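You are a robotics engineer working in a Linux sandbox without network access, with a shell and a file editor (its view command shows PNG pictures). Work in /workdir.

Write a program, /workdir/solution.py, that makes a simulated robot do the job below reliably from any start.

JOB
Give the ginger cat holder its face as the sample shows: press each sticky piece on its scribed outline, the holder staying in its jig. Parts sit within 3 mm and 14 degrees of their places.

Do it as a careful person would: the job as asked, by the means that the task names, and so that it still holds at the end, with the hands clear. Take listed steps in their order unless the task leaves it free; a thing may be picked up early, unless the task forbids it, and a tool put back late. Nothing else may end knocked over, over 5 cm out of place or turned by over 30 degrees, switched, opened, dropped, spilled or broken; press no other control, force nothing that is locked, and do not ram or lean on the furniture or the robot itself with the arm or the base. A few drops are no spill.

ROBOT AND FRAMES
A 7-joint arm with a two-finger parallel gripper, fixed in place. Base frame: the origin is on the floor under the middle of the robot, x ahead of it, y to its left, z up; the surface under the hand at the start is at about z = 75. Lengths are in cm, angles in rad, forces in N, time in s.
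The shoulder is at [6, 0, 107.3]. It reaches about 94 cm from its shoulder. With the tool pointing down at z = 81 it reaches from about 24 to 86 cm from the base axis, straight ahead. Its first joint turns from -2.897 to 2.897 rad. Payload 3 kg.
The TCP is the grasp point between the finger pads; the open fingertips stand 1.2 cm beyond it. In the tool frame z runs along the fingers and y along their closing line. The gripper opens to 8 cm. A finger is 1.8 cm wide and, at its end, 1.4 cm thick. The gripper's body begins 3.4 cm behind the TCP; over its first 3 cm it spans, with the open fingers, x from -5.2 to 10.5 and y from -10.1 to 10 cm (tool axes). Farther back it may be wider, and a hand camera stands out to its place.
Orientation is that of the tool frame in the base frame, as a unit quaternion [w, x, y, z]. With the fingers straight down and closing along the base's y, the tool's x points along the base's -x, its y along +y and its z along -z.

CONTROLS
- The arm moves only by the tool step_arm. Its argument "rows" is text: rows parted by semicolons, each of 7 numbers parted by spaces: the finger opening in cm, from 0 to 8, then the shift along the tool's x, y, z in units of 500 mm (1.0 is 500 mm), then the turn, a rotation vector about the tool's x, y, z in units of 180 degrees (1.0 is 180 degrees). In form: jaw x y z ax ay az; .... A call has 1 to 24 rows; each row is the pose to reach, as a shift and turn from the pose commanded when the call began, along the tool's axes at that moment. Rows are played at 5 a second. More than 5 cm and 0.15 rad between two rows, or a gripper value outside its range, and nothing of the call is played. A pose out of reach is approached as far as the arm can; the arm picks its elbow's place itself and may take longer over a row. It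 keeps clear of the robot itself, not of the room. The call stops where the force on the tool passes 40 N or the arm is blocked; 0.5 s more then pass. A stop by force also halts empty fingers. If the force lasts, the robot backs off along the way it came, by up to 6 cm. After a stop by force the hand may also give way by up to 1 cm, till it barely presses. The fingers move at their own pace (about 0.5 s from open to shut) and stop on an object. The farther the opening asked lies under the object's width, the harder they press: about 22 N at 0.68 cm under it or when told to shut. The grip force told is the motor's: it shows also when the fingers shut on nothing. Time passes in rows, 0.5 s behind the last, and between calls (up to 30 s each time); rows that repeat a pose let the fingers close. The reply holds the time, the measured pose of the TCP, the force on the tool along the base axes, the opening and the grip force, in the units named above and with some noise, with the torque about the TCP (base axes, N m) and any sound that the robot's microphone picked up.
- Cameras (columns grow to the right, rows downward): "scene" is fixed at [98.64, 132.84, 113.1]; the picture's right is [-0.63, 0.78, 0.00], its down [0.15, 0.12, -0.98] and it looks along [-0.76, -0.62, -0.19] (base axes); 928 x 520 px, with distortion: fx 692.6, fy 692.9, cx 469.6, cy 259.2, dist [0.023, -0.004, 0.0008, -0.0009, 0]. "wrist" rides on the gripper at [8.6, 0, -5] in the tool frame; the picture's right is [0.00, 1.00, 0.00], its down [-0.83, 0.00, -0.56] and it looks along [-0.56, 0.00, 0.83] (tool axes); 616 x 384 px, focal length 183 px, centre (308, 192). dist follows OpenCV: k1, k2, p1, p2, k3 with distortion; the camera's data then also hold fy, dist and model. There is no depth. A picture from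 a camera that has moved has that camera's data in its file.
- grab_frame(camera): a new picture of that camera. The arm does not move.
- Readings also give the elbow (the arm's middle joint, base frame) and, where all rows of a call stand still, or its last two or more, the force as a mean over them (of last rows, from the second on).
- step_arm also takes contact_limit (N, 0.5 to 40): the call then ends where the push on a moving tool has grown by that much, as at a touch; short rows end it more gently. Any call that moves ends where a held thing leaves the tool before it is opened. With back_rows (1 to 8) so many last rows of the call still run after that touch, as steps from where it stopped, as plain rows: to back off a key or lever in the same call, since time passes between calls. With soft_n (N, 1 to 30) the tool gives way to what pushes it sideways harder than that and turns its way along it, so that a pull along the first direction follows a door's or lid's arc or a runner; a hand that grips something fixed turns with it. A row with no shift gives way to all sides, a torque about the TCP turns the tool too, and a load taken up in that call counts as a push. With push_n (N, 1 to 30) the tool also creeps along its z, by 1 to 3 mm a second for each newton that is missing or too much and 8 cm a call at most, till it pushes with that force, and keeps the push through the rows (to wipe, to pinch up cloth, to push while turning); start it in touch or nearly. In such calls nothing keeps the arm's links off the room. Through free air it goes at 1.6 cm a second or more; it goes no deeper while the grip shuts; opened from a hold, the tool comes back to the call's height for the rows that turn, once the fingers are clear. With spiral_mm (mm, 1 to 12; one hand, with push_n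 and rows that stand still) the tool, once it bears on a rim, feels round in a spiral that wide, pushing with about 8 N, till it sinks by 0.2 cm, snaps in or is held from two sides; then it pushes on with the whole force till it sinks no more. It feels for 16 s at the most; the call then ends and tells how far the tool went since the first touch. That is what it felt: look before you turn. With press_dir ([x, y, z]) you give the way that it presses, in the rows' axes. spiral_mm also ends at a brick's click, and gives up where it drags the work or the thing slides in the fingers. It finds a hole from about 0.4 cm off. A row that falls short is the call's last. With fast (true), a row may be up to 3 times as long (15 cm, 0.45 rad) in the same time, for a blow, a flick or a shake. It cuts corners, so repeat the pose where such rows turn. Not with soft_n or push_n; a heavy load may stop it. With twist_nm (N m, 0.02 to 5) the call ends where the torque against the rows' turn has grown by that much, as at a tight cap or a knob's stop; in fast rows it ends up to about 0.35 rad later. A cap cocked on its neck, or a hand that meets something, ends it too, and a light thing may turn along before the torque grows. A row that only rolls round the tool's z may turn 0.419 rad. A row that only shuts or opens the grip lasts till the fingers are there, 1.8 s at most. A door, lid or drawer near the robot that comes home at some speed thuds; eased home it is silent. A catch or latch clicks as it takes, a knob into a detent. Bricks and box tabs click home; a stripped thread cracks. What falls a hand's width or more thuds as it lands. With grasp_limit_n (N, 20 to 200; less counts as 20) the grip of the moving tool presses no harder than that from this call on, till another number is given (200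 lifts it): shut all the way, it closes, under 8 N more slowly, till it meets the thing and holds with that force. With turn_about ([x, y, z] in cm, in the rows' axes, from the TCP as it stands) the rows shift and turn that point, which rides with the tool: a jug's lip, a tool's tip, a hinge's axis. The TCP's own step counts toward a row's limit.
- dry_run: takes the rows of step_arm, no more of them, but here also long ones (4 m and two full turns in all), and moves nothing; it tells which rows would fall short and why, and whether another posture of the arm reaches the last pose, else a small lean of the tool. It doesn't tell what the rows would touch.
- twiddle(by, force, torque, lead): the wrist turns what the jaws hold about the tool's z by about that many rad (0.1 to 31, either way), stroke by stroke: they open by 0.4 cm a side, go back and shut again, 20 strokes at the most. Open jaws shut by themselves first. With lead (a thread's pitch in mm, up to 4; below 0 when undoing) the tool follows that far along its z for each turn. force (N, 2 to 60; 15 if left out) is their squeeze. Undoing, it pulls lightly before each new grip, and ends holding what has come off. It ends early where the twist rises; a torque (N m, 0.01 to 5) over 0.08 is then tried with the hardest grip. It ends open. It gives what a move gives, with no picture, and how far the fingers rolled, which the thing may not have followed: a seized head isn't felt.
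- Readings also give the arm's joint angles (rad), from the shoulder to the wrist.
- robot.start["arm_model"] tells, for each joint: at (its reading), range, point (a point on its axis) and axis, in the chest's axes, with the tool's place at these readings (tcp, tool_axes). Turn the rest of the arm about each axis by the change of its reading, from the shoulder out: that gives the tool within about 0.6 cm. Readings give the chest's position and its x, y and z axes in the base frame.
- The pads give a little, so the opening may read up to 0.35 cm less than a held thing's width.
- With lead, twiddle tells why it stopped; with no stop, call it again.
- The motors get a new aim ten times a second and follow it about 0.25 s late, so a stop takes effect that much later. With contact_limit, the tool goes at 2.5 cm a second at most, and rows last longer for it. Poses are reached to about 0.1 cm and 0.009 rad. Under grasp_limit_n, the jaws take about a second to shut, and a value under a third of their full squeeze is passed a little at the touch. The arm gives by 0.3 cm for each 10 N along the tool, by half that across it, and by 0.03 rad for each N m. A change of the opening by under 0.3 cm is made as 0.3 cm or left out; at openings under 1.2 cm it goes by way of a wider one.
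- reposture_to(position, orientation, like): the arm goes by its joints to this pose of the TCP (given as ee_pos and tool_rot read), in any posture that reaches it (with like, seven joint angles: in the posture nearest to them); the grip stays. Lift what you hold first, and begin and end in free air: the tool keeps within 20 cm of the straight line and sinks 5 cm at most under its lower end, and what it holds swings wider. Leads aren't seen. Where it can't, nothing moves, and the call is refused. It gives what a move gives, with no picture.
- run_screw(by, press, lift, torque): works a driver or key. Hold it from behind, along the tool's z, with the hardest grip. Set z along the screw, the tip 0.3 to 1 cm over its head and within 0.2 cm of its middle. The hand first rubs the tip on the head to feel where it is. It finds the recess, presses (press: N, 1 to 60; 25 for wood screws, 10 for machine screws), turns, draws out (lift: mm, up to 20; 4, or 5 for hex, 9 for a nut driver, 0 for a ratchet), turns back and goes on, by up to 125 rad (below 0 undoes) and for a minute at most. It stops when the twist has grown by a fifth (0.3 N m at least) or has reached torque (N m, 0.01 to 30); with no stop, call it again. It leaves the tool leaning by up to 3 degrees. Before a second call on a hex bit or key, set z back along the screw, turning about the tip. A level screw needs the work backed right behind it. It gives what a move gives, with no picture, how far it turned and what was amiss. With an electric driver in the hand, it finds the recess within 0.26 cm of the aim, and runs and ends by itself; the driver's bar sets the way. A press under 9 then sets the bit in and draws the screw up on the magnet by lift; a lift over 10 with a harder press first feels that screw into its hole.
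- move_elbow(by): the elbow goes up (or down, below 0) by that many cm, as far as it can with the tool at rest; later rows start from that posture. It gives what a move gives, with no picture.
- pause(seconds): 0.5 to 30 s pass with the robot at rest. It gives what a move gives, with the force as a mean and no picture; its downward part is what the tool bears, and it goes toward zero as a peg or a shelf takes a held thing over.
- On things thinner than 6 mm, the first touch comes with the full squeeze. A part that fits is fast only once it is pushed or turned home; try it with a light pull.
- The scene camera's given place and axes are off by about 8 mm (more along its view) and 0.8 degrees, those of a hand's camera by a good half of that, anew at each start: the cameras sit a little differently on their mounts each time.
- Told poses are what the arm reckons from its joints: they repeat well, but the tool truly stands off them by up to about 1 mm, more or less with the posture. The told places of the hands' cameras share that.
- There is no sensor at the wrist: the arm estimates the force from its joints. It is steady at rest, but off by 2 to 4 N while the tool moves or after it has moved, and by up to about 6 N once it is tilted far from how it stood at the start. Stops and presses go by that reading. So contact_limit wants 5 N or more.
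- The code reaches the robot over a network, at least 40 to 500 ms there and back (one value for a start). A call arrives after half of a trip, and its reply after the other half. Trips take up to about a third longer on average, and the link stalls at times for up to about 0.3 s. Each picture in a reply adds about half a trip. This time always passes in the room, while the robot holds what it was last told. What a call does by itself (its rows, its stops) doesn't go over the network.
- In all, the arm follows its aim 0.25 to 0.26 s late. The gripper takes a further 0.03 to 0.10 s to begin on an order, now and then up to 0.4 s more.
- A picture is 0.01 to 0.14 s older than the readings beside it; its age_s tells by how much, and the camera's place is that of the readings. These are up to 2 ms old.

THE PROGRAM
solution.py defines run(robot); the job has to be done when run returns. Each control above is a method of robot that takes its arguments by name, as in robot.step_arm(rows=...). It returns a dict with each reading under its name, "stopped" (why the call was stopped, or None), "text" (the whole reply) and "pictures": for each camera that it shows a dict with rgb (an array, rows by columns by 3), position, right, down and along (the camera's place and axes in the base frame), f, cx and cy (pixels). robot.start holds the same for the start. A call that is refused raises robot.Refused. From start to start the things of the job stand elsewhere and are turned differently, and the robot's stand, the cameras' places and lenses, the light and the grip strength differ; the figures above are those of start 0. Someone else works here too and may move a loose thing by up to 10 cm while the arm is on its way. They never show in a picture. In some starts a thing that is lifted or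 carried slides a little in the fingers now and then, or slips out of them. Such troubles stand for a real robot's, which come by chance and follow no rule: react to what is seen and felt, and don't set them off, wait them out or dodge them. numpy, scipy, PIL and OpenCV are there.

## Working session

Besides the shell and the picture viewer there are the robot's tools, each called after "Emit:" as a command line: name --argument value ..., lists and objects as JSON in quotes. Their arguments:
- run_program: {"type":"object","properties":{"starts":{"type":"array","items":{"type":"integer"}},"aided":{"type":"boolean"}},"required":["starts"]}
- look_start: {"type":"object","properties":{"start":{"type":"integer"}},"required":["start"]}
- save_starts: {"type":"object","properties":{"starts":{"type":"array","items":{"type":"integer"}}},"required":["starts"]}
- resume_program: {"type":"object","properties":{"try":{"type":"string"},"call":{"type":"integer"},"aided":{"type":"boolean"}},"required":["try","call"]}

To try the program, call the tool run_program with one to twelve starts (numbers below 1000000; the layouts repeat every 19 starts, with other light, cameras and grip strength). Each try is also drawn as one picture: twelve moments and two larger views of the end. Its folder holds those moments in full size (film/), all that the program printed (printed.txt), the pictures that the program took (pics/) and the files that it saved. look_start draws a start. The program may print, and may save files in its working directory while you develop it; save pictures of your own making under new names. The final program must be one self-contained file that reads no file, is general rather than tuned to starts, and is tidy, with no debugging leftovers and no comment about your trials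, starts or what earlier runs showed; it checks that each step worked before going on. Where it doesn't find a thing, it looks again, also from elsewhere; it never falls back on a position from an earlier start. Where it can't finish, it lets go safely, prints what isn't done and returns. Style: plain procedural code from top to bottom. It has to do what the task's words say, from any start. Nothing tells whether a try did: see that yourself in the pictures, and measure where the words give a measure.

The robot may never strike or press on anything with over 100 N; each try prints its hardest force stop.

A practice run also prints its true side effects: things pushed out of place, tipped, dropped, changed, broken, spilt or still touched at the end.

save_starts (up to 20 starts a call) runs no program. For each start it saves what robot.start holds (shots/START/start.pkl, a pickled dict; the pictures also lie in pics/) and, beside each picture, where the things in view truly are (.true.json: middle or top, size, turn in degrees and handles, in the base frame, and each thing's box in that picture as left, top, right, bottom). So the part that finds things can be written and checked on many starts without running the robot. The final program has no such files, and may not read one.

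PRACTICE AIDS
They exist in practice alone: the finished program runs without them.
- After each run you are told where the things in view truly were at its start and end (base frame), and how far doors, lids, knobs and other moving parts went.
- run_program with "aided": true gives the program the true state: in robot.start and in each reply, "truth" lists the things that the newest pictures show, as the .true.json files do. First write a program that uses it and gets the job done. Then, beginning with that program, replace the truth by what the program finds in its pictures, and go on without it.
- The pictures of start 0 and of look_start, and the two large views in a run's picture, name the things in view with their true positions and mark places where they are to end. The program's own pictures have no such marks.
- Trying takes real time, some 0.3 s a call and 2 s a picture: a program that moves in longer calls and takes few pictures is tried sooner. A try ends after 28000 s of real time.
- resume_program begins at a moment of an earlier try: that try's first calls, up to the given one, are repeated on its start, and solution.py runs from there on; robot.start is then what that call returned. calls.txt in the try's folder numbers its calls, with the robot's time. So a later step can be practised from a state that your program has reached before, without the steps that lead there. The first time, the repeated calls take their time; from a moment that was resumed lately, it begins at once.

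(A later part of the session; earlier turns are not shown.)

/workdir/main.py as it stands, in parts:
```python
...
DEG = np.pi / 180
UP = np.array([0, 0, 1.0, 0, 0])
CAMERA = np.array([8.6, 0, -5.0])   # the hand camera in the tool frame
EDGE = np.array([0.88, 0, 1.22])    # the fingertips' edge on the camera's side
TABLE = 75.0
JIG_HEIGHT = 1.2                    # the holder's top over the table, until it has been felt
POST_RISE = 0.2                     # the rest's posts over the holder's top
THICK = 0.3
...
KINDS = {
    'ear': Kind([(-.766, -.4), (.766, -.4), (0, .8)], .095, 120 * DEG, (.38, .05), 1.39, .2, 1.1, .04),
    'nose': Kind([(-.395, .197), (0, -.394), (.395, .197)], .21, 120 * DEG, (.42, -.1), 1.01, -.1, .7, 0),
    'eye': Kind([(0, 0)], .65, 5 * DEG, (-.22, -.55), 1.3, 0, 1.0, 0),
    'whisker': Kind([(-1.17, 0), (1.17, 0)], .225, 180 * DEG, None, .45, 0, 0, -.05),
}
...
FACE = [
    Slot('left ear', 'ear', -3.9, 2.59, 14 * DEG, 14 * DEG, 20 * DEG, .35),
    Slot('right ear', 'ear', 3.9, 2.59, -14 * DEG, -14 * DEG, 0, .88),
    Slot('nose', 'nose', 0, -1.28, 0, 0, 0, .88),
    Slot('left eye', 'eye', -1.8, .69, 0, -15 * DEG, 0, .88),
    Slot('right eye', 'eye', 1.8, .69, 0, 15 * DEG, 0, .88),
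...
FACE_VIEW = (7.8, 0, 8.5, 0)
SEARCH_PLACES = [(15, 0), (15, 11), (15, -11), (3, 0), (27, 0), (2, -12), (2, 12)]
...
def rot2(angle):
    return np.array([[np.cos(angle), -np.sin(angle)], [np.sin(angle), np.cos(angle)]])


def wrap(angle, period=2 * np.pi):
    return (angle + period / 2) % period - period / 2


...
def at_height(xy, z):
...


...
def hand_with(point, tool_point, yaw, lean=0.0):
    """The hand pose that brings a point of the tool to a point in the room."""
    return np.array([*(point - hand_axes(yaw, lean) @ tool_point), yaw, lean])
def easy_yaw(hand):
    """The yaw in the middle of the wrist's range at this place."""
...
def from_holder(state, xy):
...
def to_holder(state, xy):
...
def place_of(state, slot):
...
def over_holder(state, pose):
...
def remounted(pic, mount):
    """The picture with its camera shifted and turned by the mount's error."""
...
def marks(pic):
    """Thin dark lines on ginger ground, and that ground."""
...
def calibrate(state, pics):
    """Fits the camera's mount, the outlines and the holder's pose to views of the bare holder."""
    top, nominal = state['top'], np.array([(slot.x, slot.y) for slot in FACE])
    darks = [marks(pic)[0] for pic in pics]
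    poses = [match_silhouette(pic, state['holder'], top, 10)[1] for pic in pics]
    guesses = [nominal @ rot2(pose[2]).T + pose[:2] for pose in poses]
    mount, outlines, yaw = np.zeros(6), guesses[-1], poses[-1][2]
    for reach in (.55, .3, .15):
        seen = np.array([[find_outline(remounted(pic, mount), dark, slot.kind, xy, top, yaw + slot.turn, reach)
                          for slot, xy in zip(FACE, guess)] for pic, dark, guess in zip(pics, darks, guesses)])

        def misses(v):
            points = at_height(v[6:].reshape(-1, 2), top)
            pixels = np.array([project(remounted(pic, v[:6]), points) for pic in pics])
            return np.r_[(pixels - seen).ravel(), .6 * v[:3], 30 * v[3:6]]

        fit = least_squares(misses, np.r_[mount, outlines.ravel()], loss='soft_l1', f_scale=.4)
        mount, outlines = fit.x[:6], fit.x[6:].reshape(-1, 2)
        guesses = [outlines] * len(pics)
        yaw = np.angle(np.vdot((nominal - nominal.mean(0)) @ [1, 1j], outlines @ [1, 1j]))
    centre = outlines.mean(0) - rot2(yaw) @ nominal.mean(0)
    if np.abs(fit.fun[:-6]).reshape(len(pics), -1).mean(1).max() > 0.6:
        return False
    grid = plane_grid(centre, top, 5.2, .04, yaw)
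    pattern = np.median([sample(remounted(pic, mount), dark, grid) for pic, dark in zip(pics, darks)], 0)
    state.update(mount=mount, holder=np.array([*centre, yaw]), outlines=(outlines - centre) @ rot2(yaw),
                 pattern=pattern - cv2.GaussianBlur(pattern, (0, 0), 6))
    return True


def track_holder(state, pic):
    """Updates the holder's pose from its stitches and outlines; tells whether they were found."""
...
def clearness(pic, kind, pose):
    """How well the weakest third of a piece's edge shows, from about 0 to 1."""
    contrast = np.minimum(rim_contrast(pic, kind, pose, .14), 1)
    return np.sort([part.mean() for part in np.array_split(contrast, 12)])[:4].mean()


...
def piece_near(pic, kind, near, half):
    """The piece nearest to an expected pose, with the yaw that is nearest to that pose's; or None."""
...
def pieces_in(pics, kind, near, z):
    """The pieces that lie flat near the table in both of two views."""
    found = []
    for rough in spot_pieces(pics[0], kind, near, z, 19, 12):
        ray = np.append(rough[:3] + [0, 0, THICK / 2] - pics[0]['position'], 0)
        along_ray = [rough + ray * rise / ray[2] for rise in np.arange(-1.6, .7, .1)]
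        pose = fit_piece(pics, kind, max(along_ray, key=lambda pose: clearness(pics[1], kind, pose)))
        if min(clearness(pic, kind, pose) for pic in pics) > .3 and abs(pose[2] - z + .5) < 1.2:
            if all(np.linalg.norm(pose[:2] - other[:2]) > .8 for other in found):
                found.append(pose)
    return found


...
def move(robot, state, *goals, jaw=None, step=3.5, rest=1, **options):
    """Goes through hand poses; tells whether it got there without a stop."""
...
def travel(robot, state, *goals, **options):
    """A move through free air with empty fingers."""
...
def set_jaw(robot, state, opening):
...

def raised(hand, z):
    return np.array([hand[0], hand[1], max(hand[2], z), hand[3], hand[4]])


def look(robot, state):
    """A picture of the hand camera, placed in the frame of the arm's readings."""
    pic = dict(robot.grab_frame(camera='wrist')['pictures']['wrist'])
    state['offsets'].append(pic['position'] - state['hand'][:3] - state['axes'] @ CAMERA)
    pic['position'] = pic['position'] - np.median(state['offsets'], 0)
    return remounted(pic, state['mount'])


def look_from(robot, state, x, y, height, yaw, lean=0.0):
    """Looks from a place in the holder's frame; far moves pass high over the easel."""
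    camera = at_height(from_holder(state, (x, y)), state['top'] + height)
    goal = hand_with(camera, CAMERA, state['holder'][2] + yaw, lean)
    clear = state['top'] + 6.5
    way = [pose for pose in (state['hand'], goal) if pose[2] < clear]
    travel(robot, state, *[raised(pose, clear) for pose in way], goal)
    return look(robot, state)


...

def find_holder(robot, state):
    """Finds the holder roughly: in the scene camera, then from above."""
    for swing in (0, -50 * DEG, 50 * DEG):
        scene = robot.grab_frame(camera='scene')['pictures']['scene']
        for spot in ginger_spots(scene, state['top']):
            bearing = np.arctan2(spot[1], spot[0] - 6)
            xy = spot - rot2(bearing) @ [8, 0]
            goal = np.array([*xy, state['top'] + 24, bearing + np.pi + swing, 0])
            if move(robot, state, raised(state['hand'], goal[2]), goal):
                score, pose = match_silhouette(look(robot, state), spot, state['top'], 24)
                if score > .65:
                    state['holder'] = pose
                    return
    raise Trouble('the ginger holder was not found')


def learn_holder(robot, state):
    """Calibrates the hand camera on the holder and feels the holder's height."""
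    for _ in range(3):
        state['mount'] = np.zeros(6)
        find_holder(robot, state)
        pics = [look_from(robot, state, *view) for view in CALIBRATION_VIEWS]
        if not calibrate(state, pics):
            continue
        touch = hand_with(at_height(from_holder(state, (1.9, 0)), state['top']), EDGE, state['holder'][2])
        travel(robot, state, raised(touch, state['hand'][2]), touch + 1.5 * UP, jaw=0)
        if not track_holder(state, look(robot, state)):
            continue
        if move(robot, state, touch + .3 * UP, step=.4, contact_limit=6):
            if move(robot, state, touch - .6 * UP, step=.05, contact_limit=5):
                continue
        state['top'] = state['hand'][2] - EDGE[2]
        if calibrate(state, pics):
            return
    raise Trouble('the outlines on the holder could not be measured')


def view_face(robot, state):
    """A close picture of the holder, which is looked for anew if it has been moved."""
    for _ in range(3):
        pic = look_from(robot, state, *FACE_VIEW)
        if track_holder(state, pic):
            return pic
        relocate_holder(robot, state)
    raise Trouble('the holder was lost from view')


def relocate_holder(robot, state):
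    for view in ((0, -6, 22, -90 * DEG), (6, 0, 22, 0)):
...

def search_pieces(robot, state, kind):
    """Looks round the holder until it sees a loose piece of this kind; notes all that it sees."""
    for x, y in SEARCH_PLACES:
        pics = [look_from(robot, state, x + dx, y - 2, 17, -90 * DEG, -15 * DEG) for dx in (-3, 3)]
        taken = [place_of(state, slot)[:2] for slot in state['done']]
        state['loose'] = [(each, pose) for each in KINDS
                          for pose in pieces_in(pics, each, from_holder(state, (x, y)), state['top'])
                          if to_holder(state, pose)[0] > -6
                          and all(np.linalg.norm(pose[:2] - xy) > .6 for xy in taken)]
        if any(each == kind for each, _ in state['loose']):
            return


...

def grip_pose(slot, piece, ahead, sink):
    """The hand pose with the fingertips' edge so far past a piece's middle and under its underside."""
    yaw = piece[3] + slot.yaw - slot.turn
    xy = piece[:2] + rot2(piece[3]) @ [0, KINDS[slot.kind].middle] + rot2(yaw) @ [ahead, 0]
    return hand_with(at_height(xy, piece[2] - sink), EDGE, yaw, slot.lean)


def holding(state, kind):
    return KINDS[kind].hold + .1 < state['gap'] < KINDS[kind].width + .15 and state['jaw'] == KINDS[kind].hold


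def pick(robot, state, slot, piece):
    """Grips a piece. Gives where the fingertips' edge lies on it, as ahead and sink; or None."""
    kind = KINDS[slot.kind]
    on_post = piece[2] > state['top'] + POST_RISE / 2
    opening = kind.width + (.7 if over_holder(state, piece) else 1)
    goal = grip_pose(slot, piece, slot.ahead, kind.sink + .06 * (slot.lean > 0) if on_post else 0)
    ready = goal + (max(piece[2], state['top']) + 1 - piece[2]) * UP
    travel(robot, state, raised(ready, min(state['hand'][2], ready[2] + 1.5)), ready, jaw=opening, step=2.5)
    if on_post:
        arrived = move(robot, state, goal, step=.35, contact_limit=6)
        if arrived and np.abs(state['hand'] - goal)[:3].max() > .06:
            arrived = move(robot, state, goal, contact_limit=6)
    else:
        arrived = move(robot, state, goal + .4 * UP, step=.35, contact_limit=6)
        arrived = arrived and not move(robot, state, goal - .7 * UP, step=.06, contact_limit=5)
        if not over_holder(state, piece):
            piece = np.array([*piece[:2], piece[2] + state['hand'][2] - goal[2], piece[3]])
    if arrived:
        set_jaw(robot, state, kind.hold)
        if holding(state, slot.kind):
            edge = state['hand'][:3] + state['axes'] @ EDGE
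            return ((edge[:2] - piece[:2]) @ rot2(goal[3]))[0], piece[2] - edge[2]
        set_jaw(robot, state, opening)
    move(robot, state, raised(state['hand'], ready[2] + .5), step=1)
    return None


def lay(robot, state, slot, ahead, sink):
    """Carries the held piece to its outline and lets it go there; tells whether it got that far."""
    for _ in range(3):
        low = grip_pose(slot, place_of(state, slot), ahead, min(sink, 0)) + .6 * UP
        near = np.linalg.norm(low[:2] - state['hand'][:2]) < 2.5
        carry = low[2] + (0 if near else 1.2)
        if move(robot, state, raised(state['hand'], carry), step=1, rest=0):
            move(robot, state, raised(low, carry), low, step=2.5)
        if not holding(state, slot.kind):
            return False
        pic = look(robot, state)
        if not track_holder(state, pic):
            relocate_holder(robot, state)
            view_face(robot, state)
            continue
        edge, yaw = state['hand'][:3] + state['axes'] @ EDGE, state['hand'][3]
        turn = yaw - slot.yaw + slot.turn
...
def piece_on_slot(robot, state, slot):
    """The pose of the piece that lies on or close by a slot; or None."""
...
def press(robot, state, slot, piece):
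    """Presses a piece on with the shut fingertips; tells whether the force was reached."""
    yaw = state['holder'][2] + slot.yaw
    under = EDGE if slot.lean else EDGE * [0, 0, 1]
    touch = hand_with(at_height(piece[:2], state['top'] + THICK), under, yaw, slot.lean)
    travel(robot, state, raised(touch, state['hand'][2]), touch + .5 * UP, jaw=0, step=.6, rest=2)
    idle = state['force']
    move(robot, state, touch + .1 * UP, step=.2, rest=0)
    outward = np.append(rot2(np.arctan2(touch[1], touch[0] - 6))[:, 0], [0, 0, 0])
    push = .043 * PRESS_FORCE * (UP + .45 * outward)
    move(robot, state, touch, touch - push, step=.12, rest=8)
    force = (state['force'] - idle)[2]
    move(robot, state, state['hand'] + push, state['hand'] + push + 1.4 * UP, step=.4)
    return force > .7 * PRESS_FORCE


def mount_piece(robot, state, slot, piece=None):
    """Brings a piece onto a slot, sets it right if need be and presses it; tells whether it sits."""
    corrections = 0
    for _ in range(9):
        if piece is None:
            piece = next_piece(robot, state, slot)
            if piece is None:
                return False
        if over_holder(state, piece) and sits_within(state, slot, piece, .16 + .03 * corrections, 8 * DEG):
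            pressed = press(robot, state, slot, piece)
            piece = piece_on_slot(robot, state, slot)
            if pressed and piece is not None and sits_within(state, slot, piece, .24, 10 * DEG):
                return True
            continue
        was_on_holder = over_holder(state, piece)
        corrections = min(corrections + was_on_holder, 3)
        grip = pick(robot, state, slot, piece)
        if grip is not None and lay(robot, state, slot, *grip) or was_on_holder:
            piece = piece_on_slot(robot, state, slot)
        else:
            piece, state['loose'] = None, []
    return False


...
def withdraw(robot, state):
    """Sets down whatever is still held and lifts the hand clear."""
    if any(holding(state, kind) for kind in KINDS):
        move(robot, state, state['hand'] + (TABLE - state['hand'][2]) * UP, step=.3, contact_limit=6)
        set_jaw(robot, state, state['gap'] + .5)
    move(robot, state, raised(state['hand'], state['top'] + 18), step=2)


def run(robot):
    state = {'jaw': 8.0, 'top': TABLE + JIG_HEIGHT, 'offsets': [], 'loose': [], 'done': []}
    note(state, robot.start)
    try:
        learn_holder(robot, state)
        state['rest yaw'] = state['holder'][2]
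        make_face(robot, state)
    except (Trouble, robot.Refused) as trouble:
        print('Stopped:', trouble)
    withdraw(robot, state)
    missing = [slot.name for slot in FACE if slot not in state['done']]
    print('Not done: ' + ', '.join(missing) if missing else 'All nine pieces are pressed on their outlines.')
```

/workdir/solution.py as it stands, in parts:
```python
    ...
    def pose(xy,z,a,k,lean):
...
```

```bash
cd /workdir && python3 - <<'E'
s=open('main.py').read()
def rep(a,b):
    global s
    assert s.count(a)==1,(s.count(a),a)
    s=s.replace(a,b)
rep('''"""How well the weakest third of a piece's edge shows, from about 0 to 1."""''','''"""How well the weakest parts of a piece's edge show, from about 0 to 1."""''')
rep("np.array_split(contrast, 12)])[:4]","np.array_split(contrast, 24)])[:4]")
rep('''    """The pieces that lie flat near the table in both of two views."""''','''    """What looks in both of two views like a piece lying near the table, the clearest first."""''')
rep('''        if min(clearness(pic, kind, pose) for pic in pics) > .3 and abs(pose[2] - z + .5) < 1.2:
            if all(np.linalg.norm(pose[:2] - other[:2]) > .8 for other in found):
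                found.append(pose)
    return found
''','''        clear = [clearness(pic, kind, pose) for pic in pics]
        if min(clear) > .22 and abs(pose[2] - z + .4) < 1.1:
            if all(np.linalg.norm(pose[:2] - other[:2]) > .8 for _, other in found):
                found.append((sum(clear), pose))
    return [pose for _, pose in sorted(found, key=lambda entry: -entry[0])]
''')
a=s.index('def search_pieces');b=s.index('def grip_pose')
s=s[:a]+'''def search_pieces(robot, state, x, y):
    """Notes the loose pieces round a place in the holder's frame."""
    pics = [look_from(robot, state, x + dx, y - 2, 17, -90 * DEG, -15 * DEG) for dx in (-3, 3)]
    taken = [place_of(state, slot)[:2] for slot in state['done']]
    state['loose'] = {kind: [pose for pose in pieces_in(pics, kind, from_holder(state, (x, y)), state['top'])
                             if to_holder(state, pose)[0] > -6
                             and all(np.linalg.norm(pose[:2] - xy) > .6 for xy in taken)] for kind in KINDS}


def measure_piece(robot, state, slot, pose):
    """The exact pose of a piece that was seen from afar; None if it is not there."""
    kind = KINDS[slot.kind]
    if over_holder(state, pose):
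        upright = state['holder'][2] + slot.turn
        pose[2:] = state['top'], upright + wrap(pose[3] - upright, kind.period)
        return piece_near(view_face(robot, state), slot.kind, pose, 1)
    if pose[2] > state['top'] - .15:
        pose[2] = state['top'] + POST_RISE
    liked = {'whisker': easy_yaw(pose), 'eye': state['rest yaw']}.get(slot.kind, state['holder'][2])
    pose[3] = liked + wrap(pose[3] - liked, kind.period)
    above = hand_with(at_height(pose[:2], state['top'] + 9.5), CAMERA - [1.5, 0, 0], pose[3] + slot.yaw - slot.turn)
    if to_holder(state, above)[0] < 3:
        above[2] += 2.5
    travel(robot, state, raised(state['hand'], state['top'] + 3), above, jaw=kind.width + 1)
    return piece_near(look(robot, state), slot.kind, pose, 1.5)


def next_piece(robot, state, slot):
    """The pose of a loose piece for this slot, measured just now; None if the search finds none."""
    for place in (None, *SEARCH_PLACES):
        if place:
            search_pieces(robot, state, *place)
        choices = state['loose'].get(slot.kind, [])
        while choices:
            piece = measure_piece(robot, state, slot, choices.pop(0))
            if piece is not None:
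                if slot.kind in ('ear', 'nose'):
                    state['rest yaw'] = piece[3]
                return piece
    return None


'''+s[b:]
rep('''def holding(state, kind):
    return KINDS[kind].hold + .1 < state['gap'] < KINDS[kind].width + .15 and state['jaw'] == KINDS[kind].hold


''','')
rep('''def raised(hand, z):''','''def holding(state):
    return state['jaw'] + .1 < state['gap'] < 2


def raised(hand, z):''')
rep('''        if holding(state, slot.kind):
            edge''','''        if holding(state) and abs(state['gap'] - kind.width + .05) < .17:
            edge''')
rep("if not holding(state, slot.kind):","if not holding(state):")
rep("if any(holding(state, kind) for kind in KINDS):","if holding(state):")
rep("piece, state['loose'] = None, []","piece, state['loose'] = None, {}")
rep("'loose': [],","'loose': {},")
rep("*[raised(pose, clear) for pose in way], goal)","*[raised(pose, clear) for pose in way], goal, jaw=None if holding(state) else 8)")
rep('''        touch = hand_with(at_height(from_holder(state, (1.9, 0)), state['top']), EDGE, state['holder'][2])
        travel(robot, state, raised(touch, state['hand'][2]), touch + 1.5 * UP, jaw=0)
        if not track_holder(state, look(robot, state)):
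            continue
        if move(robot, state, touch + .3 * UP, step=.4, contact_limit=6):
''','''        pic = look_from(robot, state, *FACE_VIEW)
        if not track_holder(state, pic):
            continue
        pics.append(pic)
        touch = hand_with(at_height(from_holder(state, (.9, 0)), state['top']), EDGE, state['holder'][2])
        set_jaw(robot, state, 0)
        if move(robot, state, touch + .3 * UP, step=.4, contact_limit=6):
''')
rep('''    return remounted(pic, state['mount'])
''','''    return dict(remounted(pic, state['mount']), raw=pic)
''')
rep('''    darks = [marks(pic)[0] for pic in pics]
''','''    pics = [pic['raw'] for pic in pics]
    darks = [marks(pic)[0] for pic in pics]
''')
rep("        state['mount'] = np.zeros(6)\n        find_holder","        find_holder")
rep("'offsets': [],","'mount': np.zeros(6), 'offsets': [],")
rep("state['hand'] + push + 1.4 * UP, step=.4)","state['hand'] + push + 2.1 * UP, step=.5)")
rep('''        state['top'] = state['hand'][2] - EDGE[2]
''','''        state['top'] = state['hand'][2] - EDGE[2]
        travel(robot, state, state['hand'] + 2 * UP)
''')
open('main.py','w').write(s)
E
cat > dev/wrap.py <<'E'


# ---- development wrapper
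import pickle as _pickle
np.set_printoptions(precision=2, suppress=True, linewidth=200)
_LOG = []; _S = {}
class _Robot:
    def __init__(s, r): s.r = r; s.start = r.start; s.Refused = r.Refused; s.n = 0
    def __getattr__(s, name):
        def call(**k):
            s.n += 1
            if s.n > 700: raise RuntimeError('too many calls')
            rep = getattr(s.r, name)(**k)
            st = _S.get('st', {})
            _LOG.append(dict(n=s.n, name=name, args=k, reply=rep, st={a: (b.copy() if hasattr(b, 'copy') else b) for a, b in st.items() if a in ('hand', 'axes', 'holder', 'mount', 'top', 'gap', 'jaw')}))
            if 'clock' in rep: _S['t'] = rep['clock']
            _S['n'] = s.n
            if rep.get('stopped') and 'as much as was asked' not in rep['stopped']: print('   STOP', s.n, rep['stopped'][:150])
            if 'sound' in rep.get('text', '').lower(): print('   SOUND', s.n, [l for l in rep['text'].split('\n') if 'sound' in l.lower()])
            return rep
        return call
def _rel(st, p):
    return None if p is None else np.r_[to_holder(st, p), p[2], wrap(p[3] - st['holder'][2]) / DEG]
def _trace(name, show):
    f = globals()[name]
    def g(*a, **k):
        r = f(*a, **k)
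        t = show(r, *a)
        if t: print('%3d %5.1f %s' % (_S.get('n', 0), _S.get('t', 0), name), t)
        return r
    globals()[name] = g
_note = note
def note(st, rep):
    _S['st'] = st; _note(st, rep)
def _miss(st, sl, p):
    if p is None: return 'None'
    e = p - place_of(st, sl)
    return '%s %.0f H%s' % (e[:2] @ rot2(st['holder'][2]), wrap(e[3]) / DEG, st['holder'] * [1, 1, 57.3])
_trace('calibrate', lambda r, st, p: '%s m%s H%s top %.2f dev %.2f' % (r, st['mount'] * [1, 1, 1, 57, 57, 57], st['holder'] * [1, 1, 57.3], st['top'], abs(st['outlines'] - [(f.x, f.y) for f in FACE]).max() if r else 0))
_trace('search_pieces', lambda r, ro, st, x, y: ' '.join('%s:%s' % (k, ' '.join(str(_rel(st, p).round(1)[:3]) for p in v)) for k, v in st['loose'].items()))
_trace('measure_piece', lambda r, ro, st, sl, p: '%s %s' % (sl.name, _rel(st, r)))
_trace('pick', lambda r, ro, st, sl, p: '%s gap %.2f' % (r and np.array(r), st['gap']))
_trace('slide_in_grip', lambda r, *a: '%.2f' % r)
_trace('lay', lambda r, *a: '' if r else 'LOST')
_trace('piece_on_slot', lambda r, ro, st, sl: _miss(st, sl, r))
_trace('press', lambda r, *a: '' if r else 'WEAK')
_trace('track_holder', lambda r, *a: '' if r else 'FAILED')
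_run = run
def run(robot):
    try: (_experiment if '_experiment' in globals() else _run)(_Robot(robot))
    finally:
        st = _S['st']
        _pickle.dump(dict(log=_LOG, start=robot.start, st={k: v for k, v in st.items() if k != 'done'}), open('log.pkl', 'wb'))
E
cat > dev/exp5.py <<'E'
def _experiment(robot):
    state = {'jaw': 8.0, 'top': TABLE + JIG_HEIGHT, 'mount': np.zeros(6), 'offsets': [], 'loose': {}, 'done': []}
    note(state, robot.start)
    learn_holder(robot, state); state['rest yaw'] = state['holder'][2]
    def rel(v): return np.r_[v[:2] @ rot2(state['holder'][2]), v[2]]
    def push_down(slot, piece, depth, slant, z=THICK):
        yaw = state['holder'][2] + slot.yaw
        touch = hand_with(at_height(piece[:2], state['top'] + z), EDGE * [0, 0, 1], yaw, 0)
        travel(robot, state, raised(touch, state['hand'][2]), touch + .3 * UP, jaw=0, step=.8, rest=3)
        idle = state['force']; h0 = state['hand']
        outward = np.append(rot2(np.arctan2(touch[1], touch[0] - 6))[:, 0], [0, 0, 0])
        push = depth * (UP + slant * outward)
        move(robot, state, touch, touch - push, step=.12, rest=6)
        print('   push', depth, slant, 'F', rel(state['force'] - idle), 'off', rel(state['hand'] - touch), 'before', rel(h0 - touch))
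        move(robot, state, state['hand'] + push, state['hand'] + push + (2.1 if z else .5) * UP, step=.5)
    def shove(slot, piece, side, half):
        yaw = state['holder'][2] + slot.turn
        d = np.append(rot2(yaw)[:, 0], [0, 0, 0]) * side
        at = hand_with(at_height(piece[:2], state['top'] + .1), EDGE * [0, 0, 1], yaw, 0) + d * (half + .9)
        travel(robot, state, raised(at + .3 * d, state['hand'][2]), at + .3 * d, jaw=0, step=.8)
        f = state['force']
        move(robot, state, at - .2 * d, step=.1, rest=3); print('   shove', side, 'F', rel(state['force'] - f), rel(state['hand'] - at))
        move(robot, state, at + .3 * d, at + .3 * d + 2.4 * UP, step=.6)
    for slant in (0, .3, .6):
        push_down(FACE[2], place_of(state, FACE[2]), .4, slant, 0)
    for slot, half in ((FACE[4], .65), (FACE[6], 1.4)):
        piece = next_piece(robot, state, slot)
        lay(robot, state, slot, *pick(robot, state, slot, piece))
        piece = piece_on_slot(robot, state, slot)
        side = 1
        for depth in (0, .1, .2, .3, .45):
            if depth:
                push_down(slot, piece, depth, .45); piece = piece_on_slot(robot, state, slot)
            side = np.sign(((piece - place_of(state, slot))[:2] @ rot2(state['holder'][2] + slot.turn))[0] + 1e-6)
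            shove(slot, piece, side, half); piece = piece_on_slot(robot, state, slot)
        state['done'].append(slot)
    withdraw(robot, state)
E
cat main.py dev/wrap.py dev/exp5.py > solution.py && python3 -c "import solution"
```

```text
(no output)
```

Emit:
run_program --starts '[1]' --aided true

```text
start 1: the program ran to its end; ended at 283 s after 139 calls; force stops 0; side effects: none; picture: runs/010_start1/film.png
truly, at the start (base frame, cm): nose patch middle [18.4, 74.1, 76.6], turned 3.0 degrees; eye patch middle [14.8, 74.0, 76.6], turned 3.0 degrees; eye patch middle [21.9, 74.4, 76.6], turned 3.0 degrees; ear patch middle [16.8, 69.5, 76.6], turned 3.0 degrees; ear patch middle [21.6, 69.8, 76.6], turned 3.0 degrees; cream whisker middle [15.4, 63.8, 76.6], turned 93.0 degrees; cream whisker middle [19.0, 64.0, 76.6], turned 93.0 degrees; cream whisker middle [22.6, 64.2, 76.6], turned 93.0 degrees; cream whisker middle [26.1, 64.4, 76.6], turned 93.0 degrees; patch rest middle [20.5, 68.7, 75.7], turned 3.0 degrees; ginger cat holder middle [2.2, 65.9, 76.0], turned 0.0 degrees; steel jig plate middle [2.2, 66.0, 75.5], turned 0.0 degrees
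truly, at the end (base frame, cm): nose patch middle [18.3, 74.1, 76.6], turned 3.0 degrees; eye patch middle [4.0, 66.6, 76.4], turned 6.0 degrees; eye patch middle [21.9, 74.4, 76.6], turned 3.0 degrees; ear patch middle [16.8, 69.5, 76.6], turned 3.0 degrees; ear patch middle [21.6, 69.8, 76.6], turned 3.0 degrees; cream whisker middle [5.2, 63.0, 76.4], turned 166.0 degrees; cream whisker middle [18.9, 64.0, 76.6], turned 93.0 degrees; cream whisker middle [22.5, 64.2, 76.6], turned 93.0 degrees; cream whisker middle [26.1, 64.4, 76.6], turned 93.0 degrees; ginger cat holder middle [2.3, 65.8, 76.0], turned 0.0 degrees; steel jig plate middle [2.2, 66.0, 75.5], turned 0.0 degrees; sample middle [-11.2, 65.2, 79.9], turned 0.0 degrees; leather patch middle [5.4, 78.7, 75.6], turned -165.0 degrees; leather patch middle [5.6, 78.7, 75.4], turned -164.0 degrees; leather patch middle [5.2, 78.8, 75.3], turned -166.0 degrees; leather patch middle [5.6, 78.7, 75.2], turned -163.0 degrees
 49  95.8 piece_on_slot [-0.01  0.08] 0 H[ 2.31 65.94 -0.07]
   push 0.1 0.45 F [-0.16  0.14  1.95] off [ 0.02 -0.01 -0.01] before [ 0.02 -0.02  0.32]
 53 104.6 piece_on_slot [-0.05  0.05] 0 H[ 2.31 65.93 -0.05]
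   shove -1.0 F [0.01 1.66 0.37] [ 0.23 -0.01 -0.04]
 57 112.8 piece_on_slot [0.15 0.07] 0 H[ 2.31 65.92 -0.07]
   push 0.2 0.45 F [-0.46 -0.42  0.83] off [-0.02 -0.03 -0.02] before [-0.04  0.06  0.28]
 61 121.8 piece_on_slot [0.09 0.06] 0 H[ 2.32 65.89 -0.08]
   shove 1.0 F [ 0.69  2.15 -0.96] [-0.19  0.01  0.01]
 67 132.5 piece_on_slot [0.12 0.07] -0 H[ 2.1  65.9   0.39]
   push 0.3 0.45 F [1.4  0.53 3.49] off [0.05 0.01 0.01] before [-0.02 -0.04  0.27]
 71 141.8 piece_on_slot [0.08 0.05] -0 H[ 2.09 65.89  0.16]
   shove 1.0 F [-0.04 -0.41  1.47] [-0.14 -0.03  0.03]
 77 152.7 piece_on_slot [-0.16  0.06] -0 H[ 2.13 65.9   0.14]
   push 0.45 0.45 F [-0.17  1.36  5.44] off [ 0.04 -0.03 -0.04] before [-0.02 -0.04  0.35]
 81 162.5 piece_on_slot [-0.19  0.03] 0 H[ 2.1  65.89 -0.01]
   shove -1.0 F [-3.25  0.38 -2.13] [ 0.11 -0.02  0.02]
 85 170.5 piece_on_slot [-0.14  0.05] 0 H[ 2.15 65.89 -0.05]
 87 175.1 measure_piece lower right whisker [ 13.23  -2.01  76.45 -86.34]
 91 182.5 pick [ 0.88 -0.06] gap 0.36
 94 187.4 slide_in_grip 0.08
 98 193.2 piece_on_slot [-0.05  0.05] 0 H[ 2.15 65.91 -0.15]
   shove -1.0 F [-1.33  1.13 -0.55] [ 0.18 -0.05  0.05]
102 201.6 piece_on_slot [0.02 0.01] -1 H[ 2.16 65.91 -0.11]
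   push 0.1 0.45 F [0.27 0.8  1.89] off [ 0.02 -0.08  0.  ] before [-0.07 -0.01  0.26]
106 210.7 piece_on_slot [ 0.15 -0.02] 1 H[ 2.18 65.89 -0.1 ]
   shove 1.0 F [ 2.75 -1.41 -0.38] [-0.05  0.1   0.06]
112 221.9 piece_on_slot [ 0.14 -0.08] 3 H[ 2.09 65.93 -0.05]
   push 0.2 0.45 F [1.11 1.   3.12] off [-0.05 -0.05 -0.03] before [ 0.02 -0.04  0.27]
116 231.5 piece_on_slot [ 0.16 -0.04] 0 H[ 2.12 65.89 -0.23]
   shove 1.0 F [ 1.53 -0.96 -1.69] [-0.2  -0.    0.07]
122 242.7 piece_on_slot [-0.09 -0.03] 3 H[ 2.1  65.88 -0.14]
   push 0.3 0.45 F [-0.21 -0.34  4.1 ] off [-0.03 -0.07 -0.01] before [-0.04  0.04  0.32]
126 252.5 piece_on_slot [-0.06  0.  ] 0 H[ 2.13 65.89 -0.24]
   shove -1.0 F [-0.81 -0.15 -3.09] [ 0.14 -0.03  0.03]
130 260.7 piece_on_slot [-0.1   0.01] -1 H[ 2.29 65.89 -0.01]
   push 0.45 0.45 F [-0.17 -0.85  7.02] off [-0.01 -0.   -0.01] before [0.01 0.03 0.27]
134 270.6 piece_on_slot [-0.04 -0.01] -0 H[ 2.28 65.89 -0.11]
   shove -1.0 F [ 0.94 -0.54 -1.46] [ 0.17 -0.06 -0.02]
138 279.1 piece_on_slot [ 0.08 -0.03] 1 H[ 2.31 65.9  -0.08]
```

```bash
cd /workdir && head -24 runs/010_start1/printed.txt
```

```text
 13  23.0 calibrate True m[-0.33  0.    0.75 -0.   -0.2   0.52] H[ 2.22 65.98  0.01] top 76.20 dev 0.01
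 19  36.1 calibrate True m[-0.35  0.07  0.69  0.12 -0.18  0.59] H[ 2.21 65.98 -0.04] top 76.25 dev 0.00
   push 0.4 0 F [-0.04 -2.38  5.64] off [-0.02 -0.02  0.02] before [0.03 0.02 0.31]
   push 0.4 0.3 F [ 0.87 -0.39  6.46] off [-0.01  0.03 -0.02] before [-0.    0.02  0.28]
   push 0.4 0.6 F [-0.08  3.46  6.74] off [ 0.01 -0.06  0.02] before [0.02 0.02 0.29]
 32  65.3 search_pieces ear:[14.6  3.3 76.6] [19.3  3.6 76.5] nose:[16.1  8.4 76.3] eye:[12.5  8.  76.4] [19.7  8.5 76.4] whisker:[13.1 -2.1 76.5] [16.7 -1.9 76.5] [27.2  1.  75.3] [27.3  5.5 75.1] [27.3  3.8 75.1]
 34  71.0 measure_piece right eye [12.54  8.09 76.45  0.04]
 37  76.8 pick [ 0.84 -0.01] gap 1.25
 40  80.8 slide_in_grip 0.06
 45  87.9 piece_on_slot [-0.08  0.05] 0 H[ 2.25 65.96 -0.11]
   shove -1.0 F [-1.39 -0.11 -1.36] [ 0.13 -0.04  0.04]
 49  95.8 piece_on_slot [-0.01  0.08] 0 H[ 2.31 65.94 -0.07]
   push 0.1 0.45 F [-0.16  0.14  1.95] off [ 0.02 -0.01 -0.01] before [ 0.02 -0.02  0.32]
 53 104.6 piece_on_slot [-0.05  0.05] 0 H[ 2.31 65.93 -0.05]
   shove -1.0 F [0.01 1.66 0.37] [ 0.23 -0.01 -0.04]
 57 112.8 piece_on_slot [0.15 0.07] 0 H[ 2.31 65.92 -0.07]
   push 0.2 0.45 F [-0.46 -0.42  0.83] off [-0.02 -0.03 -0.02] before [-0.04  0.06  0.28]
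 61 121.8 piece_on_slot [0.09 0.06] 0 H[ 2.32 65.89 -0.08]
   shove 1.0 F [ 0.69  2.15 -0.96] [-0.19  0.01  0.01]
 67 132.5 piece_on_slot [0.12 0.07] -0 H[ 2.1  65.9   0.39]
   push 0.3 0.45 F [1.4  0.53 3.49] off [0.05 0.01 0.01] before [-0.02 -0.04  0.27]
 71 141.8 piece_on_slot [0.08 0.05] -0 H[ 2.09 65.89  0.16]
   shove 1.0 F [-0.04 -0.41  1.47] [-0.14 -0.03  0.03]
 77 152.7 piece_on_slot [-0.16  0.06] -0 H[ 2.13 65.9   0.14]
```

View /workdir/runs/010_start1/film.png

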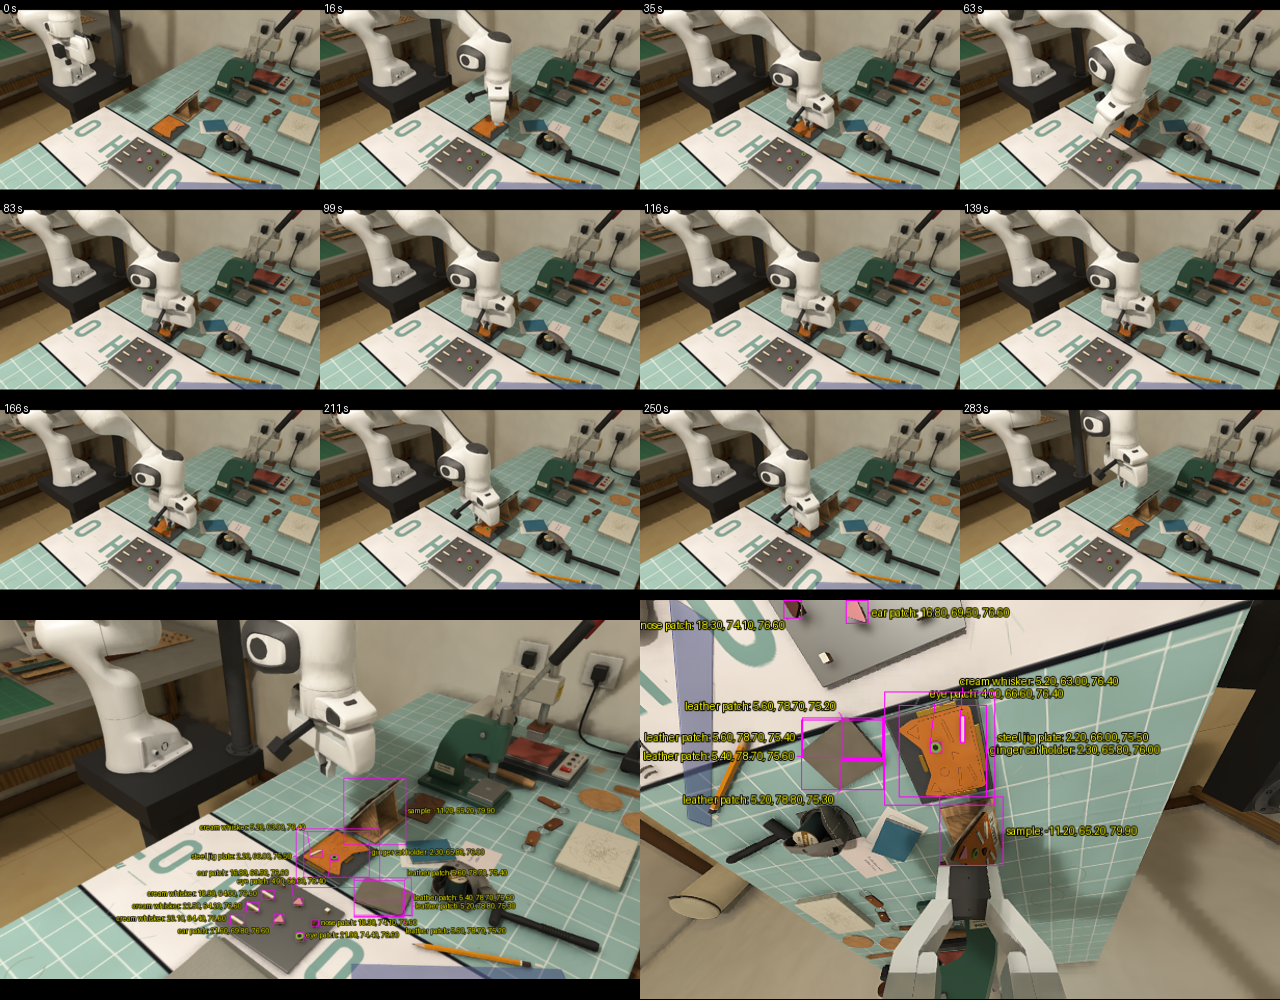

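```bash
cd /workdir && sed -n 25,60p dev/exp3.py && cat runs/008_start0/printed.txt && cat runs/007_start0/printed.txt | tail -22; python3 -c "
import json;d=json.load(open('shots/0/pics/000_wrist.true.json')) if __import__('os').path.exists('shots/0/pics/000_wrist.true.json') else None
print(d if d is None else json.dumps(d)[:1500])"; ls shots/0 shots/0/pics
```

```text
    move(robot,st,[22,62,90],hand_axes(0),2.4)
    P={k:[t for t in T if t['name'].endswith(k) or t['name'].startswith(k)] for k in('ear','eye','nose','whisker')}
    t=P['eye'][0]
    p,R=pose(np.array(t['centre'][:2])+off,76.37-.02,0,[.88,0],0)
    move(robot,st,p+3*UP,R,2.3);fine(p,R,step=1);jaw(1.0);move(robot,st,p+3*UP,R)
    xy=c+[1.8,.69];p,R=pose(xy,76.22,0,[.88,0],0)
    move(robot,st,p+3*UP,R);fine(p,R,step=.7);jaw(2.0);move(robot,st,p+1.2*UP,R)
    t=look('laid','eye patch',p)
    for F,n in ((3,6),(6,6),(10,6),(15,10),(20,15),(28,22)):
        q=p+.3*UP;fine(q+.25*UP,R,0)
        r=command(robot,st,'step_arm',rows=';'.join(['0 0 0 0 0 0 0']*n),push_n=F);print('PRESS',F,r['text'].replace('\n',' | ')[:330] if F in(3,15) else (r['clock'],r['ee_pos'],r['force'],r.get('mean force'),r['stopped']), {k:v for k,v in r.items() if 'sound' in k or 'hear' in k})
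        command(robot,st,'step_arm',rows='0 0 0 -.008 0 0 0;0 0 0 -.016 0 0 0;0 0 0 -.024 0 0 0')
        move(robot,st,p+.8*UP,R,2.2);fine(p+.04*UP,R,step=.4);jaw(1.0);move(robot,st,p+.5*UP,R,step=.1,rest=2)
        t=look(f'lift after {F}','eye patch',p);print('   holder',[(h['centre'],h['tilt']) for h in log[-1]['truth'] if h['name']=='ginger cat holder'],st['last']['stopped'])
        fine(p+.04*UP,R,step=.15);jaw(2.0);move(robot,st,p+1*UP,R)
    move(robot,st,p+5*UP,R);look('end','eye patch',p)
laid [9.06, 61.48, 78.64] F [0.0, 0.0, -2.4] gap 2.04 0.0 False ([8.9, 61.6, 76.4], -6.0, 0)
PRESS 3 clock: 21.4 | ee_pos: [9.04, 61.51, 77.73] | tool_rot: [0.002, 1.0, -0.003, 0.002] | force: [-0.4, -0.9, 1.9] | mean force: [-0.34, -1.03, 2.13] | moment: [-0.11, 0.16, -0.11] | finger_gap: 0.0 | grasp_force: 15.7 | joint angles: [1.363, 0.674, 0.155, 1.932, -0.192, 0.555, -1.485] | elbow: [10.11, 25.8, 126.89] | joints allow a  {}
lift after 3 [9.06, 61.47, 77.89] F [0.4, 0.0, -1.8] gap 1.23 7.5 False ([8.9, 61.5, 76.8], -6.0, 1)
   holder [([7.2, 61.0, 76.0], 0)] None
PRESS 6 (36.8, [9.01, 61.53, 77.71], [0.0, -2.1, 6.6], [-0.07, -1.68, 5.18], None) {}
lift after 6 [9.02, 61.49, 77.94] F [1.4, 2.1, -1.6] gap 1.23 7.6 False ([9.0, 61.6, 76.8], -6.0, 1)
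   holder [([7.2, 61.0, 76.0], 0)] None
PRESS 10 (52.0, [9.0, 61.54, 77.69], [-1.3, -0.8, 8.9], [-0.75, -1.77, 8.41], None) {}
lift after 10 [9.03, 61.44, 77.97] F [-1.3, 2.2, -1.8] gap 1.23 7.9 False ([9.1, 61.5, 76.9], -5.0, 1)
   holder [([7.3, 61.0, 76.0], 0)] None
PRESS 15 clock: 70.2 | ee_pos: [9.01, 61.83, 77.68] | tool_rot: [-0.005, 1.0, -0.003, 0.003] | force: [-0.4, -0.6, 14.2] | mean force: [-0.48, -1.3, 13.09] | moment: [-0.07, -0.04, -0.06] | finger_gap: 0.0 | grasp_force: 15.6 | joint angles: [1.335, 0.681, 0.183, 1.927, -0.232, 0.545, -1.457] | elbow: [10.59, 25.8, 126.68] | joints allow {}
lift after 15 [9.12, 61.47, 77.94] F [0.1, 2.1, -0.8] gap 1.23 7.4 False ([9.2, 61.5, 76.8], -6.0, 1)
   holder [([7.3, 60.8, 76.0], 0)] None
PRESS 20 (87.2, [9.09, 61.78, 77.74], [0.1, 0.8, 2.8], [0.01, -1.7, 10.01], 'stopped in row 5: the force on the tool passed its limit at 40 N (the readings are from after the stop); the commanded pose is now the measured one') {}
lift after 20 [9.08, 61.59, 77.93] F [-0.8, 0.4, -1.7] gap 1.23 7.4 False ([9.1, 61.7, 76.8], -5.0, 0)
   holder [([7.2, 60.7, 76.0], 0)] None
PRESS 28 (102.5, [8.98, 61.69, 77.67], [-1.5, -0.4, -0.6], [-1.5, -4.34, 12.41], 'stopped in row 6: the force on the tool passed its limit at 44 N (the readings are from after the stop); the commanded pose is now the measured one') {}
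lift after 28 [9.03, 61.45, 77.92] F [-0.9, 1.2, -1.5] gap 1.23 8.0 False ([9.1, 61.5, 76.8], -6.0, 0)
   holder [([7.2, 60.5, 76.0], 0)] None
end [9.05, 61.54, 82.42] F [0.1, 1.1, -2.1] gap 2.04 0.2 False ([9.1, 61.6, 76.4], -6.0, 0)
e02 20 -0.1 0 [20.88, 65.53, 78.71] F [0.8, 0.6, -2.7] gap 1.25 21.7 False ([20.8, 65.6, 77.6], -5.0, 0)
  back [20.79, 65.52, 77.69] F [0.6, 1.0, -1.4] gap 2.35 0.1 False ([20.7, 65.6, 76.5], -5.0, 0)
e03 20 0.04 1.1 [20.76, 65.5, 78.85] F [1.2, 0.2, -2.2] gap 1.05 0.0 True ([20.7, 65.7, 76.5], -2.0, 0)
e10 0 0 1.1 [25.63, 65.09, 78.59] F [-0.9, 0.3, -2.6] gap 1.31 5.4 False ([25.5, 65.2, 77.5], -5.0, 0)
  back [25.63, 65.13, 77.58] F [0.2, -0.4, -1.2] gap 2.41 0.1 False ([25.5, 65.3, 76.5], -5.0, 0)
e11 0 0.1 1.1 [25.51, 65.23, 78.7] F [2.0, 1.3, -1.0] gap 1.31 6.2 False ([25.5, 65.3, 77.6], -5.0, 1)
  back [25.46, 65.26, 77.66] F [0.2, 0.9, -0.9] gap 2.41 0.0 False ([25.5, 65.3, 76.5], -5.0, 0)
e12 0 0 0 [25.55, 65.2, 78.56] F [-0.2, 1.9, -1.2] gap 1.26 22.1 False ([25.5, 65.3, 77.6], -6.0, 2)
  back [25.55, 65.22, 77.61] F [-1.0, 0.8, -1.5] gap 2.37 0.0 False ([25.5, 65.3, 76.5], -6.0, 0)
laid [9.09, 61.52, 78.6] F [1.1, 1.3, -0.8] gap 2.04 0.1 False ([9.0, 61.6, 76.4], -5.0, 0)
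push [0.2, 0.5, -1.7] -> [-0.2, 0.5, -1.5] [-0.46  0.06 -0.03]
after 0 [10.85, 61.45, 78.59] F [-1.1, 0.0, -1.4] gap 0.0 15.1 False ([8.7, 61.6, 76.4], -5.0, 0)
pressed [0.0, -0.5, 2.3] [-0.04, -0.69, 2.38]
push [1.0, 0.5, -1.3] -> [1.2, 1.6, -1.9] [-0.52  0.02 -0.04]
after 4 [10.48, 61.48, 78.59] F [0.7, 0.9, -1.6] gap 0.0 15.6 False ([8.3, 61.6, 76.4], -6.0, 0)
pressed [0.3, -2.2, 3.5] [0.31, -2.48, 3.73]
push [0.5, 0.6, -1.6] -> [1.1, 1.2, -1.7] [-0.36  0.01  0.03]
after 8 [10.11, 61.54, 78.56] F [0.7, 1.6, -2.8] gap 0.0 15.2 False ([8.1, 61.6, 76.4], -7.0, 0)
pressed [0.2, 0.4, -1.4] [0.13, -2.12, 8.71]
push [-0.2, 3.4, -2.7] -> [0.4, 2.9, -3.3] [-0.49  0.02 -0.01]
after 16 [9.84, 61.59, 78.58] F [0.3, 2.8, -2.9] gap 0.0 0.1 False ([7.8, 61.8, 76.4], -8.0, 0)
relift [7.81, 61.67, 78.44] F [-2.3, 1.6, -0.8] gap 1.2 22.4 False ([7.8, 61.7, 77.4], -7.0, 1)
{"time_s": 0.0, "things": [{"name": "nose patch", "centre": [23.0, 70.0, 76.6], "size": [1.2, 1.0, 0.3], "yaw": -5.0, "tilt": 0, "foot_top_z": [76.4, 76.7], "box": [512, 140, 523, 149]}, {"name": "eye patch", "centre": [19.4, 70.3, 76.6], "size": [1.3, 1.3, 0.3], "yaw": -5.0, "tilt": 0, "foot_top_z": [76.4, 76.7], "box": [528, 116, 541, 126]}, {"name": "eye patch", "centre": [26.6, 69.7, 76.6], "size": [1.3, 1.3, 0.3], "yaw": -5.0, "tilt": 0, "foot_top_z": [76.4, 76.7], "box": [497, 161, 507, 168]}, {"name": "ear patch", "centre": [20.8, 65.6, 76.6], "size": [1.7, 1.4, 0.3], "yaw": -5.0, "tilt": 0, "foot_top_z": [76.4, 76.7], "box": [489, 124, 502, 136]}, {"name": "ear patch", "centre": [25.6, 65.2, 76.6], "size": [1.7, 1.4, 0.3], "yaw": -5.0, "tilt": 0, "foot_top_z": [76.4, 76.7], "box": [471, 154, 483, 164]}, {"name": "cream whisker", "centre": [18.5, 60.2, 76.6], "size": [2.8, 0.5, 0.3], "yaw": 85.0, "tilt": 0, "foot_top_z":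 [76.4, 76.7], "box": [459, 112, 479, 117]}, {"name": "cream whisker", "centre": [22.1, 59.9, 76.6], "size": [2.8, 0.5, 0.3], "yaw": 85.0, "tilt": 0, "foot_top_z": [76.4, 76.7], "box": [447, 136, 465, 141]}, {"name": "cream whisker", "centre": [25.7, 59.6, 76.6], "size": [2.8, 0.5, 0.3], "yaw": 85.0, "tilt": 0, "foot_top_z": [76.4, 76.7], "box": [436, 158, 453, 162]}, {"name": "cream whisker", "centre": [29.3, 59.2, 76.6], "size": [2.8, 0.5, 0.3], "yaw": 85.0, "tilt": 0, "foot_top_z": [76.4, 76.7], "box": [426, 176, 443, 180]}, {"name": "ginger cat hold
shots/0:
pics
start.pkl

shots/0/pics:
000_scene.json
000_scene.png
000_scene.true.json
000_wrist.json
000_wrist.png
000_wrist.true.json
```

```bash
cd /workdir
cat > dev/exp6.py <<'E'
def _experiment(robot):
    state = {'jaw': 8.0, 'top': TABLE + JIG_HEIGHT, 'mount': np.zeros(6), 'offsets': [], 'loose': {}, 'done': []}
    note(state, robot.start)
    learn_holder(robot, state); state['rest yaw'] = state['holder'][2]
    def rel(v): return np.r_[v[:2] @ rot2(state['holder'][2]), v[2]]
    def truth(name):
        T = robot.grab_frame(camera='wrist')['truth']
        return [(t['centre'], t['yaw'], t['tilt']) for t in T if t['name'] in (name, 'ginger cat holder') and np.linalg.norm(np.array(t['centre'][:2]) - state['holder'][:2]) < 7]
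    def push_down(slot, piece, depth, slant, n):
        yaw = state['holder'][2] + slot.yaw
        touch = hand_with(at_height(piece[:2], state['top'] + THICK), EDGE * [0, 0, 1], yaw, 0)
        travel(robot, state, raised(touch, state['hand'][2]), touch + .3 * UP, jaw=0, step=.8, rest=3)
        idle = state['force']; h0 = state['hand']
        outward = np.append(rot2(np.arctan2(touch[1], touch[0] - 6))[:, 0], [0, 0, 0])
        push = depth * (UP + slant * outward)
        ok = move(robot, state, touch, touch - push, step=.2, rest=n)
        print('   push', depth, slant, ok, 'F', rel(state['force'] - idle), 'off', rel(state['hand'] - touch), _LOG[-1]['reply']['text'][-1:] if ok else '')
        move(robot, state, state['hand'] + push * ok, state['hand'] + push * ok + 2.1 * UP, step=.5)
    def pull(slot, piece):
        k = KINDS[slot.kind]; g = grip_pose(slot, piece, .88, -.03)
        travel(robot, state, raised(g, state['hand'][2]), g + .6 * UP, jaw=k.width + .7, step=.8)
        move(robot, state, g, step=.2); set_jaw(robot, state, k.hold); f = state['force']
        ok = move(robot, state, g + .45 * UP, step=.08, rest=2)
        print('   pull', ok, rel(state['force'] - f), state['gap'], state['hand'][2] - g[2], truth(slot.kind + ' patch'))
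        g = grip_pose(slot, place_of(state, slot), .88, -.03)
        move(robot, state, g, step=.15); set_jaw(robot, state, k.width + .4); move(robot, state, g + 1.6 * UP)
    for slot, depths in ((FACE[2], (.5, .9, 1.3, 1.8)), (FACE[3], (.9,))):
        piece = next_piece(robot, state, slot)
        lay(robot, state, slot, *pick(robot, state, slot, piece))
        piece = piece_on_slot(robot, state, slot)
        for depth in depths:
            push_down(slot, piece, depth, .35, 12); piece = piece_on_slot(robot, state, slot)
            pull(slot, piece); piece = piece_on_slot(robot, state, slot)
        state['done'].append(slot)
    withdraw(robot, state)
E
cat main.py dev/wrap.py dev/exp6.py > solution.py && python3 -c "import solution"
```

```text
(no output)
```

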